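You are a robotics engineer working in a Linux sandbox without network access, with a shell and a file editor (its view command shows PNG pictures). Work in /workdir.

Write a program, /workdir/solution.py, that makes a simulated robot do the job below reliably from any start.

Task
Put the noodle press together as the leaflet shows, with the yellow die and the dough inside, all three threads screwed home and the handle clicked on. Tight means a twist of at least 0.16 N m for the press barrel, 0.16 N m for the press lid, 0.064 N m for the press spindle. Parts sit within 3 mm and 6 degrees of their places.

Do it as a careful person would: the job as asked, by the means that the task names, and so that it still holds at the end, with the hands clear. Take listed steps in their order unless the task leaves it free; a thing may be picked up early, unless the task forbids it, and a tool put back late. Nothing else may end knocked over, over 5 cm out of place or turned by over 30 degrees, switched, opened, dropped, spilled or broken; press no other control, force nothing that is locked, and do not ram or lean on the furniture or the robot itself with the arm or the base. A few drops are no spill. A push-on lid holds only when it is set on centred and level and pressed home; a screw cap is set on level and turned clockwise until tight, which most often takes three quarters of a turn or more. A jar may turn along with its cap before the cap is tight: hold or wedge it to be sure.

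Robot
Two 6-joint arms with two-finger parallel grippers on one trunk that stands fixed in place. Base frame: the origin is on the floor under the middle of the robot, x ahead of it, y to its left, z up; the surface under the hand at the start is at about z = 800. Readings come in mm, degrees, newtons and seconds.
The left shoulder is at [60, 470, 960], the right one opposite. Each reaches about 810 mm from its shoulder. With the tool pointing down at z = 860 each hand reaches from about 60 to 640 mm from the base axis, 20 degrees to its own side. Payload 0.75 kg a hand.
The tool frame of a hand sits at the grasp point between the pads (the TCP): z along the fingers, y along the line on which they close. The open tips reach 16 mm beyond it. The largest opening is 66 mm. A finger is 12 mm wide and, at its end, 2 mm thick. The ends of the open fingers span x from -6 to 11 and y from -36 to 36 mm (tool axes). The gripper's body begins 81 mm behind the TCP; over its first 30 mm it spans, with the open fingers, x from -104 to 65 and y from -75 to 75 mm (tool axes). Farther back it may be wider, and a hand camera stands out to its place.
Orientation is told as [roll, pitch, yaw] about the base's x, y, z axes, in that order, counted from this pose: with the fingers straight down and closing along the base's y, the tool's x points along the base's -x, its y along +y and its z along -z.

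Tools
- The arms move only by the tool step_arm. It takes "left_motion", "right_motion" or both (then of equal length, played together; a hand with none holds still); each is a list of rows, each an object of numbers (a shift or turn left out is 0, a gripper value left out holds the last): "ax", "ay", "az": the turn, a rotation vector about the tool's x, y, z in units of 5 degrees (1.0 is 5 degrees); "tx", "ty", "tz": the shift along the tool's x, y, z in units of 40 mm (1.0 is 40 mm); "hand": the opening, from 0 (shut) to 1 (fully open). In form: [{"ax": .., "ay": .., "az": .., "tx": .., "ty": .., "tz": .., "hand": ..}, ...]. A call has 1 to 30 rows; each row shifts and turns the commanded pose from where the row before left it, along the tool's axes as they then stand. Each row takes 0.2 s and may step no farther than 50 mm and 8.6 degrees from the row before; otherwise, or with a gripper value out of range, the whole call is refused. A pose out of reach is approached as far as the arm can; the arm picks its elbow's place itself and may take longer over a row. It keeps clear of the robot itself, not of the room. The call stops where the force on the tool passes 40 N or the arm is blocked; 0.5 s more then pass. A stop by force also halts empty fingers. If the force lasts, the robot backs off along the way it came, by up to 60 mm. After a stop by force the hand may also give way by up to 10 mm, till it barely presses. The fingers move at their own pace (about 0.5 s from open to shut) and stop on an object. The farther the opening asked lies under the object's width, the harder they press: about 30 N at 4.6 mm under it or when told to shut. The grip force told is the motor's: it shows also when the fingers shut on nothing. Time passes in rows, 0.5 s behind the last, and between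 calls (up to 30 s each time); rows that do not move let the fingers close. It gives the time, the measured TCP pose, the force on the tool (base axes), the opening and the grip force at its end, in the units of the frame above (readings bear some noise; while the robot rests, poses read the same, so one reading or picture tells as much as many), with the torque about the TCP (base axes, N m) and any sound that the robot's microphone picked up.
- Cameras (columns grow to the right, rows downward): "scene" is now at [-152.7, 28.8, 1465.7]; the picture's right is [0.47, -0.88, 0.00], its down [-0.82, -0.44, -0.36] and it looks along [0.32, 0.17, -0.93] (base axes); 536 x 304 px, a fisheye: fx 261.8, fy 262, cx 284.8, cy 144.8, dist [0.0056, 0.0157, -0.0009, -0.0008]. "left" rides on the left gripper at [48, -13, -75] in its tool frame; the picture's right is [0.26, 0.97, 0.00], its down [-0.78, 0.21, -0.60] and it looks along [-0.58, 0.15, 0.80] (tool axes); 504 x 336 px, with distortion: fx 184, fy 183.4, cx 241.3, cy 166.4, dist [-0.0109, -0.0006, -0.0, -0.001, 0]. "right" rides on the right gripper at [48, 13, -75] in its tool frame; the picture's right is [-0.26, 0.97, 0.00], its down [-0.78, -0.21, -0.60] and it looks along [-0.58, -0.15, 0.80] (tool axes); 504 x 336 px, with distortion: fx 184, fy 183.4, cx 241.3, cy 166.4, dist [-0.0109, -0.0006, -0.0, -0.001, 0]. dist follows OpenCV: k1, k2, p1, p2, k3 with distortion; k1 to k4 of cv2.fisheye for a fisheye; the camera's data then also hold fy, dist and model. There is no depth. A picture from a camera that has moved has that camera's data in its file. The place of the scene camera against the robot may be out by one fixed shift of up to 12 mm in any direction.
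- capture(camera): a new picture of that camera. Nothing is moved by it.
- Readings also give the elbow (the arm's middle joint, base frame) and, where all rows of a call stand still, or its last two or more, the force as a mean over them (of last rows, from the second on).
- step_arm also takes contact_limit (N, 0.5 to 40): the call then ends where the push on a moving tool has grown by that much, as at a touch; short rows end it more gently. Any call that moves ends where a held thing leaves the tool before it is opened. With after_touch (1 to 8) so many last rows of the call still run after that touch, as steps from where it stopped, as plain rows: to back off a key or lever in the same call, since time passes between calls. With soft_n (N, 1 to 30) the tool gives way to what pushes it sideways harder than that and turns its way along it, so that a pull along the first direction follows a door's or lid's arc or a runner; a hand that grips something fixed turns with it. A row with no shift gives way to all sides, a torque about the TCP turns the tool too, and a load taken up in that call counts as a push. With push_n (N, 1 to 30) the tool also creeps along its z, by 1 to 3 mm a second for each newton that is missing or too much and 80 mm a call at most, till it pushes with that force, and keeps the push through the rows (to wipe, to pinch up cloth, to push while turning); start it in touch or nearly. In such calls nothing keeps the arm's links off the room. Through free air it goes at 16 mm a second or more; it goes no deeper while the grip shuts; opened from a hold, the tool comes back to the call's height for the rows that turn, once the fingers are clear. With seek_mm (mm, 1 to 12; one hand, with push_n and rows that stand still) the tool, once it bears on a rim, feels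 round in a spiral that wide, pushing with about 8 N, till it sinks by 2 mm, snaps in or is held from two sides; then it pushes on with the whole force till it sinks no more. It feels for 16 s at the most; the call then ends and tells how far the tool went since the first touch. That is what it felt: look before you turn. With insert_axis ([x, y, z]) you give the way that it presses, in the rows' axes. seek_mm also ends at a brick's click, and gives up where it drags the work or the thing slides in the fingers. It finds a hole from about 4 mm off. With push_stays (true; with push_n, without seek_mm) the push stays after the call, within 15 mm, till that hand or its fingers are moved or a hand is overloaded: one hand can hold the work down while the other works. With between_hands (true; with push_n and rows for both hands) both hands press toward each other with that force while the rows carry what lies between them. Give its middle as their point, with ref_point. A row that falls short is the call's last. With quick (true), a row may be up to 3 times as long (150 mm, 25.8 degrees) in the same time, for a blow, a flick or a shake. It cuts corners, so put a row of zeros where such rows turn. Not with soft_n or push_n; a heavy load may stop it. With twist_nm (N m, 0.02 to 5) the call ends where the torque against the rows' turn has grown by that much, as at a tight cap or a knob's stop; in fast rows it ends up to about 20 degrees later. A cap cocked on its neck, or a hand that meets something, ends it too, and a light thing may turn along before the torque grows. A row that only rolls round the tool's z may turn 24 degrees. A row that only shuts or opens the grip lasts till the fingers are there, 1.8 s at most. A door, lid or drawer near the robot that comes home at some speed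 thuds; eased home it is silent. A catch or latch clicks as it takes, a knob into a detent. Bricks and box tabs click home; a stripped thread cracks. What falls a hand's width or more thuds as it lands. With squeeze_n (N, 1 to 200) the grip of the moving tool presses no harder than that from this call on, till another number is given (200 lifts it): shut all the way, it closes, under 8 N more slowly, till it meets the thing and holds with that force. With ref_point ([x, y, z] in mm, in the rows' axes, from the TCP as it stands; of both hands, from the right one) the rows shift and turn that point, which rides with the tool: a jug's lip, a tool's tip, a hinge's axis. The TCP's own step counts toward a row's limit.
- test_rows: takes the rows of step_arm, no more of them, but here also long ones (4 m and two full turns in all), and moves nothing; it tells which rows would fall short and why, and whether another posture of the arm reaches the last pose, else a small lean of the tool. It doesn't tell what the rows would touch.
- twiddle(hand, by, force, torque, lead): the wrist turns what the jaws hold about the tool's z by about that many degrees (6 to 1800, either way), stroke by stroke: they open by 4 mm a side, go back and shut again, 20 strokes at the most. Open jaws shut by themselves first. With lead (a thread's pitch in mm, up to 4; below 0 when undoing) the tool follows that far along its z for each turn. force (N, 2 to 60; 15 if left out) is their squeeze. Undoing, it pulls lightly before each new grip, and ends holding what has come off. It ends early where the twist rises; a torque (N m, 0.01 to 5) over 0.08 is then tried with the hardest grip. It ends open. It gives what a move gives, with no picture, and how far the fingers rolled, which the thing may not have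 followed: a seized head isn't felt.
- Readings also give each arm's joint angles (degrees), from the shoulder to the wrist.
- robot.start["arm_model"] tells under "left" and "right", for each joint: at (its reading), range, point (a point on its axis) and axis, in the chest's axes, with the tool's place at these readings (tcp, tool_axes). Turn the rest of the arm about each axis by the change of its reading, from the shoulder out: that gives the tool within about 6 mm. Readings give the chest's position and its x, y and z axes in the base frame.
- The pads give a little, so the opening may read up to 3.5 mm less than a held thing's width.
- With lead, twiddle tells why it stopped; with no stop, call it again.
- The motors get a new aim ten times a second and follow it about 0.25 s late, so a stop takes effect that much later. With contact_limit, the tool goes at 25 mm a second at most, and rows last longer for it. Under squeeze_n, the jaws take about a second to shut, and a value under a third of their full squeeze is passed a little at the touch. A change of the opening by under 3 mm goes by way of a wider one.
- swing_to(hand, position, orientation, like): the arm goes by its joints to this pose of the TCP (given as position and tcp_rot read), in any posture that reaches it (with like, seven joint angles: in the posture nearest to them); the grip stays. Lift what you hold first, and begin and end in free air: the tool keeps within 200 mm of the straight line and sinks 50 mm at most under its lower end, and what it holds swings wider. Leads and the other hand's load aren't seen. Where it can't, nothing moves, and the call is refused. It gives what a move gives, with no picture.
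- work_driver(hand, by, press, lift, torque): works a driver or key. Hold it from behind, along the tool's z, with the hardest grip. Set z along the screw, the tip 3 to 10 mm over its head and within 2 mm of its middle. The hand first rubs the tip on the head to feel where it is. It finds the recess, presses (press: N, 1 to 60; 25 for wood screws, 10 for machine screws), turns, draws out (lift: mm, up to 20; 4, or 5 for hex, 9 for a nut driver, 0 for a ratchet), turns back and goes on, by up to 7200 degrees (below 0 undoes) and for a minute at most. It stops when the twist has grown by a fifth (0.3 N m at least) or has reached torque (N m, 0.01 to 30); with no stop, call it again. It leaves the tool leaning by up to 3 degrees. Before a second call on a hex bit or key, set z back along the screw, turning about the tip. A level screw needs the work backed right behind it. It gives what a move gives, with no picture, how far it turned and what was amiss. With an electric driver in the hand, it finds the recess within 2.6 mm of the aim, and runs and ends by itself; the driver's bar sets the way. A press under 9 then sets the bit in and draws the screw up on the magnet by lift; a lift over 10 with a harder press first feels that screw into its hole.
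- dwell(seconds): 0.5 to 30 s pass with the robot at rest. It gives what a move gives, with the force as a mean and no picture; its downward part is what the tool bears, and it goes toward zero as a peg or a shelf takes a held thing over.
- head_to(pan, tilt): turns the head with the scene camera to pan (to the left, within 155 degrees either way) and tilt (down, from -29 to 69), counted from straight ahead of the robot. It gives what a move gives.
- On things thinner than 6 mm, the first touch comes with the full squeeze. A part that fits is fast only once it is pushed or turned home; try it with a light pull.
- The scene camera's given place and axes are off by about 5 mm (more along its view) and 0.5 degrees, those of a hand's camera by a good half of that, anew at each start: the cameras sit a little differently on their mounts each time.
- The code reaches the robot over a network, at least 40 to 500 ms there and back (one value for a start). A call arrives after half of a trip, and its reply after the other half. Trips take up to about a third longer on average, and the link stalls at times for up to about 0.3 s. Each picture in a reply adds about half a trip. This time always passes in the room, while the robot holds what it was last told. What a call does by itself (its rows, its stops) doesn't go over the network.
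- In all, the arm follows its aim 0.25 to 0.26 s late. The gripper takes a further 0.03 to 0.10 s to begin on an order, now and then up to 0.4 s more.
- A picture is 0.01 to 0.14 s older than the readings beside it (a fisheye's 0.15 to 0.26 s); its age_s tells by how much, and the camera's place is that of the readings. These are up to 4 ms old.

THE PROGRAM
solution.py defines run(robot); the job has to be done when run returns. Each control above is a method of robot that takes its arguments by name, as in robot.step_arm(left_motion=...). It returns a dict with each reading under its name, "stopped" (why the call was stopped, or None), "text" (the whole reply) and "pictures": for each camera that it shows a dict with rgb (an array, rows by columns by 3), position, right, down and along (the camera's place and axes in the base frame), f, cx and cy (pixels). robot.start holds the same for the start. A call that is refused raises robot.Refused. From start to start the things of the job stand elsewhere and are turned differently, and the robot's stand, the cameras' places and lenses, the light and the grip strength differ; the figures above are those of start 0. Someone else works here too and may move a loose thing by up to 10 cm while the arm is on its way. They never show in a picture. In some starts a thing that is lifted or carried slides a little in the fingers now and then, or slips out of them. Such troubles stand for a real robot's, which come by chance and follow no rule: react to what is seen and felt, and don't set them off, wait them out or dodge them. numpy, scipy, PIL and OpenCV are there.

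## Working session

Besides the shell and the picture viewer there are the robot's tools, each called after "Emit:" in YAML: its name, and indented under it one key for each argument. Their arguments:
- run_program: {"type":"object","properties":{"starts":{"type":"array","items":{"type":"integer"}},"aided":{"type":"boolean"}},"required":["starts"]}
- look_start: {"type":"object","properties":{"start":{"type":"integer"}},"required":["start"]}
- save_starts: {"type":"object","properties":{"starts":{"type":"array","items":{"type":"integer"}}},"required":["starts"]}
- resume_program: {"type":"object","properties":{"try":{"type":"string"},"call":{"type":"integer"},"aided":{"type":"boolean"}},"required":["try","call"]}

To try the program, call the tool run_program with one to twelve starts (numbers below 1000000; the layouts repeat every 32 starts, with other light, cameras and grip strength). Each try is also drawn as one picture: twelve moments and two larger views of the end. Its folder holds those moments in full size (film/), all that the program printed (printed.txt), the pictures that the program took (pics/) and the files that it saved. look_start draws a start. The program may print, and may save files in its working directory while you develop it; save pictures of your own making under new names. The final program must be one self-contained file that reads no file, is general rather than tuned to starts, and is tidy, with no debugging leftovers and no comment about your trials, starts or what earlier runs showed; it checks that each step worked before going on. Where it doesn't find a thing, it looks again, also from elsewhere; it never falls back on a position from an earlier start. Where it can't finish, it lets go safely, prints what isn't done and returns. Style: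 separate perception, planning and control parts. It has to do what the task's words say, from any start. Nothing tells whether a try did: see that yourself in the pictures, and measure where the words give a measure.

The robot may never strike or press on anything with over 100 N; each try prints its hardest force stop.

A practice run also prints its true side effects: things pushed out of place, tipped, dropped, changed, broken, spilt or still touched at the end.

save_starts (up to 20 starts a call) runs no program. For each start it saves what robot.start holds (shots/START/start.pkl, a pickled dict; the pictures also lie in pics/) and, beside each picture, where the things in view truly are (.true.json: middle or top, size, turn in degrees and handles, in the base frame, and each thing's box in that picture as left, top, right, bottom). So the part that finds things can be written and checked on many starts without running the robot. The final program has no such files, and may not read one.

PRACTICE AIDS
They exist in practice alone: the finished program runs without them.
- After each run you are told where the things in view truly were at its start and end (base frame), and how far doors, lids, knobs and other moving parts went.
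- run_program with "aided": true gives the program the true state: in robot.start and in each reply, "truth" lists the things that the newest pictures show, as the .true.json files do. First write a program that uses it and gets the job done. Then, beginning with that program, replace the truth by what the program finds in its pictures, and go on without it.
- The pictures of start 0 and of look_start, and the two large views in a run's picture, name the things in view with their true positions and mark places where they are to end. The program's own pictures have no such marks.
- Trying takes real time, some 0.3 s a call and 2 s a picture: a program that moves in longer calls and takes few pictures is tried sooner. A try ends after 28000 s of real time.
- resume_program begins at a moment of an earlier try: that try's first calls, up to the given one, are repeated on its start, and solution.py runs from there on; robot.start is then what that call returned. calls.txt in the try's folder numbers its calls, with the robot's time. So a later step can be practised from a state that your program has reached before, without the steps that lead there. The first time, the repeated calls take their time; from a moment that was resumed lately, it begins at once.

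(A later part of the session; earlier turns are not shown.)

View /workdir/start0/pics/000_scene.png

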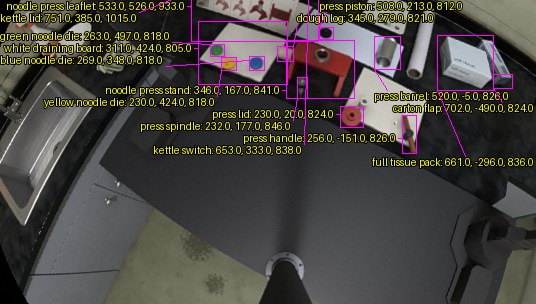

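```bash
cd /workdir; head -c 2500 dev/tab.txt; echo; ls runs; ls shots | head -40; ls shots/13 shots/13/pics; cat dev/lg.sh
```

```text
## noodle press stand
0 [346, 167, 841] [170.0, 144.0, 82.0] -85.0 0 [800.0, 882.0]
1 [455, 198, 841] [170.0, 144.0, 82.0] -88.0 0 [800.0, 882.0]
2 [385, 121, 841] [170.0, 144.0, 82.0] -93.0 0 [800.0, 882.0]
3 [343, 161, 841] [170.0, 144.0, 82.0] -99.0 0 [800.0, 882.0]
4 [435, 70, 841] [170.0, 144.0, 82.0] -90.0 0 [800.0, 882.0]
5 [463, 154, 841] [170.0, 144.0, 82.0] 85.0 0 [800.0, 882.0]
6 [407, 185, 841] [170.0, 144.0, 82.0] -77.0 0 [800.0, 882.0]
7 [400, 102, 841] [170.0, 144.0, 82.0] -104.0 0 [800.0, 882.0]
8 [339, 65, 841] [170.0, 144.0, 82.0] 5.0 0 [800.0, 882.0]
9 [335, 120, 841] [170.0, 144.0, 82.0] -90.0 0 [800.0, 882.0]
10 [354, 114, 841] [170.0, 144.0, 82.0] 6.0 0 [800.0, 882.0]
11 [301, 62, 841] [170.0, 144.0, 82.0] 98.0 0 [800.0, 882.0]
12 [463, 94, 841] [170.0, 144.0, 82.0] 92.0 0 [800.0, 882.0]
13 [343, 189, 841] [170.0, 144.0, 82.0] 6.0 0 [800.0, 882.0]
14 [486, 59, 841] [170.0, 144.0, 82.0] -96.0 0 [800.0, 882.0]
15 [368, 117, 841] [170.0, 144.0, 82.0] -86.0 0 [800.0, 882.0]
16 [361, 156, 841] [170.0, 144.0, 82.0] -82.0 0 [800.0, 882.0]
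17 [358, 49, 841] [170.0, 144.0, 82.0] 0.0 0 [800.0, 882.0]
18 [335, 70, 841] [170.0, 144.0, 82.0] -90.0 0 [800.0, 882.0]
19 [433, 69, 841] [170.0, 144.0, 82.0] 22.0 0 [800.0, 882.0]
20 [428, 70, 841] [170.0, 144.0, 82.0] -91.0 0 [800.0, 882.0]
21 [312, 109, 841] [170.0, 144.0, 82.0] -83.0 0 [800.0, 882.0]
22 [340, 56, 841] [170.0, 144.0, 82.0] -91.0 0 [800.0, 882.0]
23 [421, 56, 841] [170.0, 144.0, 82.0] -8.0 0 [800.0, 882.0]
24 [435, 120, 841] [170.0, 144.0, 82.0] -90.0 0 [800.0, 882.0]
25 [479, 63, 841] [170.0, 144.0, 82.0] -93.0 0 [800.0, 882.0]
26 [335, 120, 841] [170.0, 144.0, 82.0] -90.0 0 [800.0, 882.0]
27 [318, 169, 841] [170.0, 144.0, 82.0] -46.0 0 [800.0, 882.0]
28 [382, 68, 841] [170.0, 144.0, 82.0] 0.0 0 [800.0, 882.0]
29 [434, 107, 841] [170.0, 144.0, 82.0] -90.0 0 [800.0, 882.0]
30 [468, 54, 841] [170.0, 144.0, 82.0] 16.0 0 [800.0, 882.0]
31 [353, 93, 841] [170.0, 144.0, 82.0] -177.0 0 [800.0, 882.0]
## yellow noodle die
0 [230, 424, 818] [44.0, 44.0, 16.0] -53.0 0 [810.0, 826.0]
1 [460, 578, 808] [44.0, 44.0, 16.0] -80.0 0 [800.0, 816.0]
2 [544, 110, 808] [44.0, 44.0, 16.0] -94.0 0 [800.0, 816.0]
3 [233, 456, 818] [44.0, 44.0, 16.0] 126.0 0 [810.0, 826.0]
4 [470, 435, 818] [44.0, 44.0, 16.0] -12.0 0 [810.0, 826.0]
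5 [549, 509, 818] [44.0, 44.0, 16.0] -79.0 0 [810.0, 826.0]
6 [462, 538, 818] [44.0, 44.0, 16.0] 148.0 0 [810.0, 826.0]
7 [370, 536, 808] [44.0, 44.0, 16.0] -168.0 0 [800.0, 816.0]
002_start1
004_start0
005_start22
005_start9
006_start3
006_start9
007_start9
008_start9
009_start9
010_start13
011_start13
012_start13
013_start13
014_start13
015_start13
016_start13
017_start13
018_start13
019_start13
020_start1
020_start22
020_start26
020_start9
021_start0
021_start10
021_start14
021_start16
021_start2
021_start21
021_start28
021_start29
021_start3
021_start30
021_start4
021_start5
0
1
10
11
12
13
14
15
16
17
18
19
2
20
21
22
23
24
25
26
27
28
29
3
30
31
4
5
6
7
8
9
shots/13:
pics
start.pkl

shots/13/pics:
000_left.json
000_left.png
000_left.true.json
000_right.json
000_right.png
000_right.true.json
000_scene.json
000_scene.png
000_scene.true.json
#!/bin/bash
d=$(ls -d /workdir/runs/${1}* | head -1); grep -v 'capture\|^err' $d/log.txt | grep -v "step {'[a-z_]*': [0-9]*} .* o [0-9.]* [0-9.]*  $" | sed -e "s/'left_mo'/L/; s/'right_m'/R/; s/; the commanded pose [a-z ,']*//g; s/stopped in row \([0-9]*\) ([a-z]* hand)/STOP\1/; s/the force on the tool changed by as much as was asked/touch/; s/TRUTH //; s/'//g; s/, / /g; s/\.0\b//g; s/  */ /g; s/band .*//" | cut -c1-${2:-300}
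```

```bash
cd /workdir; cat shots/13/pics/000_scene.true.json | head -c 3500; echo; ls runs/019*; ls runs/020_start0 runs/020_start0/pics | head -40
```

```text
{"time_s": 0.0, "things": [{"name": "noodle press stand", "centre": [343.0, 189.0, 841.0], "size": [170.0, 144.0, 82.0], "yaw": 6.0, "tilt": 0, "foot_top_z": [800.0, 882.0], "box": [300, 205, 360, 270]}, {"name": "yellow noodle die", "centre": [213.0, 371.0, 813.0], "size": [44.0, 44.0, 16.0], "yaw": 96.0, "tilt": 23, "foot_top_z": [796.0, 829.0], "box": [254, 233, 269, 248]}, {"name": "dough log", "centre": [345.0, 385.0, 835.0], "size": [41.0, 41.0, 50.0], "yaw": 81.0, "tilt": 0, "foot_top_z": [810.0, 860.0], "box": [275, 200, 287, 217]}, {"name": "press piston", "centre": [330.0, 569.0, 817.0], "size": [44.0, 44.0, 24.0], "yaw": -12.0, "tilt": 17, "foot_top_z": [798.0, 837.0], "box": [232, 188, 245, 199]}, {"name": "press barrel", "centre": [243.0, -44.0, 860.0], "size": [52.0, 52.0, 100.0], "yaw": 65.0, "tilt": 0, "foot_top_z": [810.0, 910.0], "box": [376, 270, 409, 305]}, {"name": "press lid", "centre": [501.0, 100.0, 816.0], "size": [60.0, 60.0, 31.0], "yaw": 18.0, "tilt": 0, "foot_top_z": [800.0, 831.0], "box": [364, 209, 383, 226]}, {"name": "press spindle", "centre": [239.0, 74.0, 846.0], "size": [26.0, 26.0, 92.0], "yaw": -150.0, "tilt": 0, "foot_top_z": [800.0, 892.0], "box": [347, 265, 360, 282]}, {"name": "press handle", "centre": [273.0, -184.0, 826.0], "size": [113.0, 24.0, 32.0], "yaw": 52.0, "tilt": 0, "foot_top_z": [810.0, 842.0], "box": [415, 278, 456, 324]}, {"name": "blue noodle die", "centre": [277.0, 360.0, 818.0], "size": [44.0, 44.0, 16.0], "yaw": -87.0, "tilt": 0, "foot_top_z": [810.0, 826.0], "box": [269, 222, 282, 233]}, {"name": "carton flap", "centre": [702.0, -490.0, 824.0], "handles":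 [[702.0, -491.0, 806.0]], "moves": "turns", "axis": [-0.55, 0.83, 0.0], "pivot": [702.0, -490.0, 853.0], "now": 0.0, "shut_open": [0.0, 170.0], "box": [509, 225, 526, 236]}, {"name": "white draining board", "centre": [319.0, 437.0, 805.0], "size": [230.0, 190.0, 10.0], "yaw": -87.0, "tilt": 0, "foot_top_z": [800.0, 810.0], "box": [223, 183, 306, 247]}, {"name": "full tissue pack", "centre": [661.0, -296.0, 836.0], "corners": [[745.0, -367.0, 802.0], [704.0, -195.0, 802.0], [577.0, -225.0, 870.0], [618.0, -397.0, 802.0]], "top_z": 872.0, "box": [449, 192, 510, 253]}, {"name": "green noodle die", "centre": [270.0, 510.0, 818.0], "size": [44.0, 44.0, 16.0], "yaw": -87.0, "tilt": 0, "foot_top_z": [810.0, 826.0], "box": [233, 203, 246, 215]}, {"name": "noodle press leaflet", "centre": [540.0, 535.0, 933.0], "size": [420.0, 193.0, 265.0], "yaw": -90.0, "tilt": 0, "foot_top_z": [800.0, 1065.0], "box": [226, 100, 336, 203]}, {"name": "food bag carton", "centre": [780.0, -439.0, 826.0], "size": [184.0, 64.0, 53.0], "yaw": -147.0, "tilt": 0, "foot_top_z": [800.0, 853.0], "box": [484, 190, 530, 241]}]}
calls.txt
film
film.png
log.txt
pics
printed.txt
shots.pkl
solution.pyls: cannot access 'runs/020_start0': No such file or directory
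ls: cannot access 'runs/020_start0/pics': No such file or directory
```

```bash
cd /workdir; cat runs/019_start13/solution.py; dev/lg.sh 019 260 | tail -40; cat runs/019_start13/printed.txt | tail -20
```

```text
import sys; sys.path.insert(0,'/workdir/dev')
from lib import *
def screw(robot,L,name,tq,lead=3):
    for k in range(5):
        twiddle(robot,L,name,by=1440,force=25,torque=tq,lead=lead); tr(robot,'barrel')
        if L.reply['stopped']: break
@runner
def run(robot):
    cal,hands,_=restore(robot,'c13'); L,R=hands['left'],hands['right']
    goto(robot,L,pose([300,200,1080],tilted(-50,0,0)))
    goto(robot,R,pose([300,-330,1080],DOWN))
    az=heading(cal.stand()[:3,3]-L.arm.shoulder)
    held=pick(robot,L,'barrel',90,-70,66,lift=110)
    goto(robot,L,tool_for(L,held,cal.stand()@shift(z=130),az))
    c=apply(cal.stand(),[0,0,190]); watch=aim_at(c,tilted(heading(c-R.arm.shoulder),75,0),170,20)
    held,seat=hover(robot,L,'barrel',held,70,az,(55,40,30))
    set_on(robot,L,'barrel',held,seat,az,7,seek=False)
    if robot.truth['barrel']['foot_top_z'][0]>882: L.call([STILL]*2,push_n=4,seek_mm=4)
    regrip(robot,L,'barrel',79,88,az); screw(robot,L,'barrel',.2)
    L.open_to(66); L.slide(shift(z=60)@L.tool); TOWER.extend(placed(SHAPES['barrel'],shift(z=70)))
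    held=pick(robot,L,'dough',54,0,60,lift=160)
    held,seat=hover(robot,L,'dough',held,92,az,(110,97,86),refit=False)
    set_on(robot,L,'dough',held,seat,az,41,seek=False)
    L.open_to(52); L.slide(shift(z=50)@L.tool); snap(robot,L); tr(robot,'dough')
    robot.p('=====');goto(robot,L,pose([300,500,1000],DOWN))
    held=pick(robot,L,'piston',31,90,45,lift=200,axis=unit([-.02,.29,.96]),views=((70,-90),(70,0)))
    goto(robot,R,watch)
    held,seat=hover(robot,L,'piston',held,142,az,(60,47,36)); snap(robot,R)
    set_on(robot,L,'piston',held,seat,az,-2,seek=False); snap(robot,R)
    L.open_to(30); L.slide(shift(z=50)@L.tool); snap(robot,L); tr(robot,'piston')
    goto(robot,R,pose([300,-330,1080],DOWN))
    goto(robot,L,shift(z=30)@L.tool); goto(robot,L,pose([470,130,1030],tilted(-40,20,0)))
    held=pick(robot,L,'lid',36,-40,50,lift=60,views=((60,90),(60,0)))
    goto(robot,L,pose([440,150,1050],L.tool)); goto(robot,R,watch)
    held,seat=hover(robot,L,'lid',held,160,az,(45,32,20)); snap(robot,R)
    set_on(robot,L,'lid',held,seat,az,2,seek=False); snap(robot,R)
    if robot.truth['lid']['foot_top_z'][0]>968: L.call([STILL]*2,push_n=4,seek_mm=4); rel(robot,L,held,seat); snap(robot,R); tr(robot,'lid')
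    L.open_to(50); snap(robot,R); tr(robot,'lid')
    regrip(robot,L,'lid',robot.truth['lid']['foot_top_z'][0]-800,36,az,50); screw(robot,L,'lid',.2); snap(robot,R)
    L.open_to(50); L.slide(shift(z=50)@L.tool); snap(robot,L); top=robot.truth['lid']['foot_top_z'][1]-800; TOWER.extend(placed(SHAPES['lid'],shift(z=top-31)))
    goto(robot,R,pose([300,-330,1080],DOWN)); goto(robot,L,pose([239,74,1060],tilted(-60,0,0)))
    held=pick(robot,L,'spindle',80,-50,45,lift=230,views=((60,90),(60,0)))
    goto(robot,R,watch)
    held,seat=hover(robot,L,'spindle',held,top,az,(32,20,9)); snap(robot,R)
    set_on(robot,L,'spindle',held,seat,az,-25,seek=False); snap(robot,R)
    if robot.truth['spindle']['foot_top_z'][0]>top+799: L.call([STILL]*2,push_n=4,seek_mm=4); rel(robot,L,held,seat); snap(robot,R); tr(robot,'spindle')
    L.open_to(32); L.read(robot.dwell(seconds=1)); snap(robot,R); tr(robot,'spindle')
    screw(robot,L,'spindle',.085); snap(robot,R)
    L.open_to(45); L.slide(shift(z=50)@L.tool); snap(robot,L); pin=robot.truth['spindle']['foot_top_z'][1]-800
    goto(robot,R,pose([300,-330,1080],DOWN))
    yaw=robot.truth['handle']['yaw']
    held=pick(robot,R,'handle',30,yaw,50,lift=60,views=((70,-90),(70,0)))
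    g=pose([300,0,841],tilted(0,0,0)); goto(robot,R,shift(z=60)@g); glide(robot,R,g); R.open_to(45); R.slide(shift(z=80)@R.tool); snap(robot,R)
    goto(robot,R,pose([300,-330,1080],DOWN)); goto(robot,L,pose([280,20,1090],tilted(-60,0,0)))
    held=pick(robot,L,'handle',32,0,50,lift=240,views=((70,-90),(70,0)))
    goto(robot,L,pose([290,80,1130],L.tool)); goto(robot,R,shift(z=40)@watch)
    held,seat=hover(robot,L,'handle',held,pin,6,(32,20,9),refit=False); snap(robot,R)
    set_on(robot,L,'handle',held,seat,6,-16,seek=False); snap(robot,R)
    for p in (4,8,15,25):
        L.call([STILL]*5,push_n=p,**({'seek_mm':4} if p==4 else {})); rel(robot,L,held,seat); snap(robot,R); tr(robot,'handle')
        if 'click' in L.reply['text']: break
    L.open_to(50); L.slide(shift(z=50)@L.tool); snap(robot,L); snap(robot,R); tr(robot,'handle','spindle','lid')
FIT handle [311.9 -6.28 827. ] axis [ 0.01 -0.03 1. ] tilt 1.8 score 0.42 1
handle [308 -5 831] yaw 14 tilt 36 [792 870]
at [ 0.07 -0.56 0.84 0.16 -0.09 0.02] 
handle [308 -8 830] yaw 19 tilt 23 [793 867]
FIT handle [309.55 -7.03 829.85] axis [-0.05 -0.15 0.99] tilt 9.1 score 0.43 0.79
handle [308 -8 830] yaw 19 tilt 23 [793 867]
held [ 0.98 2.5 31.33] [ 0.05 -0.15 -0.99] was [-0.34 0.98 30.38] [-0.01 -0.03 -1. ]
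 #313 594.4 step {L: 10} [340 130.7 969.5] [-11.7 -2.9 6.4] F [-0.9 0 -1.4] T [0 -0.08 -0.06] o 22.3 25.3 STOP10: the force on the tool passed its limit at 46 N (the readings are from after the stop)
stand True 0.77 0.29 [341.03 189.61 7.24]
FIT handle [343.13 133.28 950.57] axis [-0.04 0.12 0.99] tilt 7.1 score 0.37 0.82
handle [340 132 954] yaw 15 tilt 18 [921 986]
rel [ -2.36 -57.4 106.52] [-0.07 0.12 0.99]
 #315 596.6 step {L: 9} [339.7 127.7 965.5] [-13.9 -4.5 5.9] F [0 0.3 -1.3] T [-0.01 -0.07 -0.11] o 22.3 25 STOP6: the force on the tool passed its limit at 44 N (the readings are from after the stop)
stand True 0.81 0.29 [341.09 188.86 6.88]
FIT handle [342. 129.26 947.04] axis [-0.05 0.12 0.99] tilt 7.6 score 0.39 0.8
handle [340 128 949] yaw 14 tilt 17 [917 981]
rel [ -2.12 -61.37 102.41] [-0.09 0.16 0.98]
 #317 598.7 step {L: 10} [339.9 123.6 959.4] [-15.4 -5.9 5.2] F [1.1 -1.8 0] T [0.09 -0.09 -0.07] o 22.3 25.4 STOP6: the force on the tool passed its limit at 45 N (the readings are from after the stop)
stand False 0.8 0.3 [341.09 188.86 6.88]
FIT handle [342.36 124.84 941.69] axis [-0.14 0.12 0.98] tilt 11 score 0.35 0.79
handle [340 123 943] yaw 12 tilt 16 [911 975]
rel [ -2.29 -66.28 96.95] [-0.11 0.19 0.98]
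 #320 600.7 step {L: 30 contact: 4} [339.8 123.4 959.5] [-15.4 -5.8 5.2] F [-0.6 -0.7 -0.3] T [0.02 -0.1 -0.05] o 22.6 25.4 STOP2: touch
rel [ -2.23 -66.59 96.91] [-0.11 0.19 0.98]
handle [340 123 943] yaw 12 tilt 16 [911 975]
 #323 608 step {L: 5 push_n: 4 seek_mm: 4} [341.8 118.1 934.2] [-12 -4.7 5.1] F [-1.7 1.1 2.1] T [0.11 0 0.03] o 22.6 25.5 STOP5: it sank and bears again or is held from two sides{the left tool went since the first touch: [0.4 -2 -20]}
rel [ -1.09 -70.4 71.9 ] [-0.09 0.13 0.99]
handle [342 119 918] yaw 13 tilt 17 [887 950]
 #325 609.7 step {L: 5 push_n: 8} [343.3 114.9 933.5] [-12.7 -5.1 5.1] F [-3.3 3.1 10.3] T [0.5 0.08 0.12] o 22.6 25 
rel [ 0.06 -74.24 71.2 ] [-0.1 0.14 0.98]
handle [343 115 917] yaw 13 tilt 16 [886 949]
 #327 611.3 step {L: 5 push_n: 15} [344.4 112.7 933.2] [-13.2 -5.4 5.2] F [-4.3 4.4 16.7] T [0.69 0.05 0.14] o 22.6 25.4 
rel [ 0.94 -76.9 70.91] [-0.11 0.15 0.98]
handle [344 113 917] yaw 13 tilt 16 [886 949]
 #329 613 step {L: 5 push_n: 25} [345.5 112 933.3] [-13.5 -5.7 5.5] F [-9 10.7 27] T [1.2 0.04 0.28] o 22.6 25.2 
rel [ 2.07 -77.94 71.04] [-0.11 0.16 0.98]
handle [345 112 917] yaw 13 tilt 16 [886 949]
handle [347 127 816] yaw 135 tilt 180 [800 832]
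spindle [190 49 810] yaw -6 tilt 84 [791 830]
lid [343 189 974] yaw 23 tilt 0 [958 989]
```

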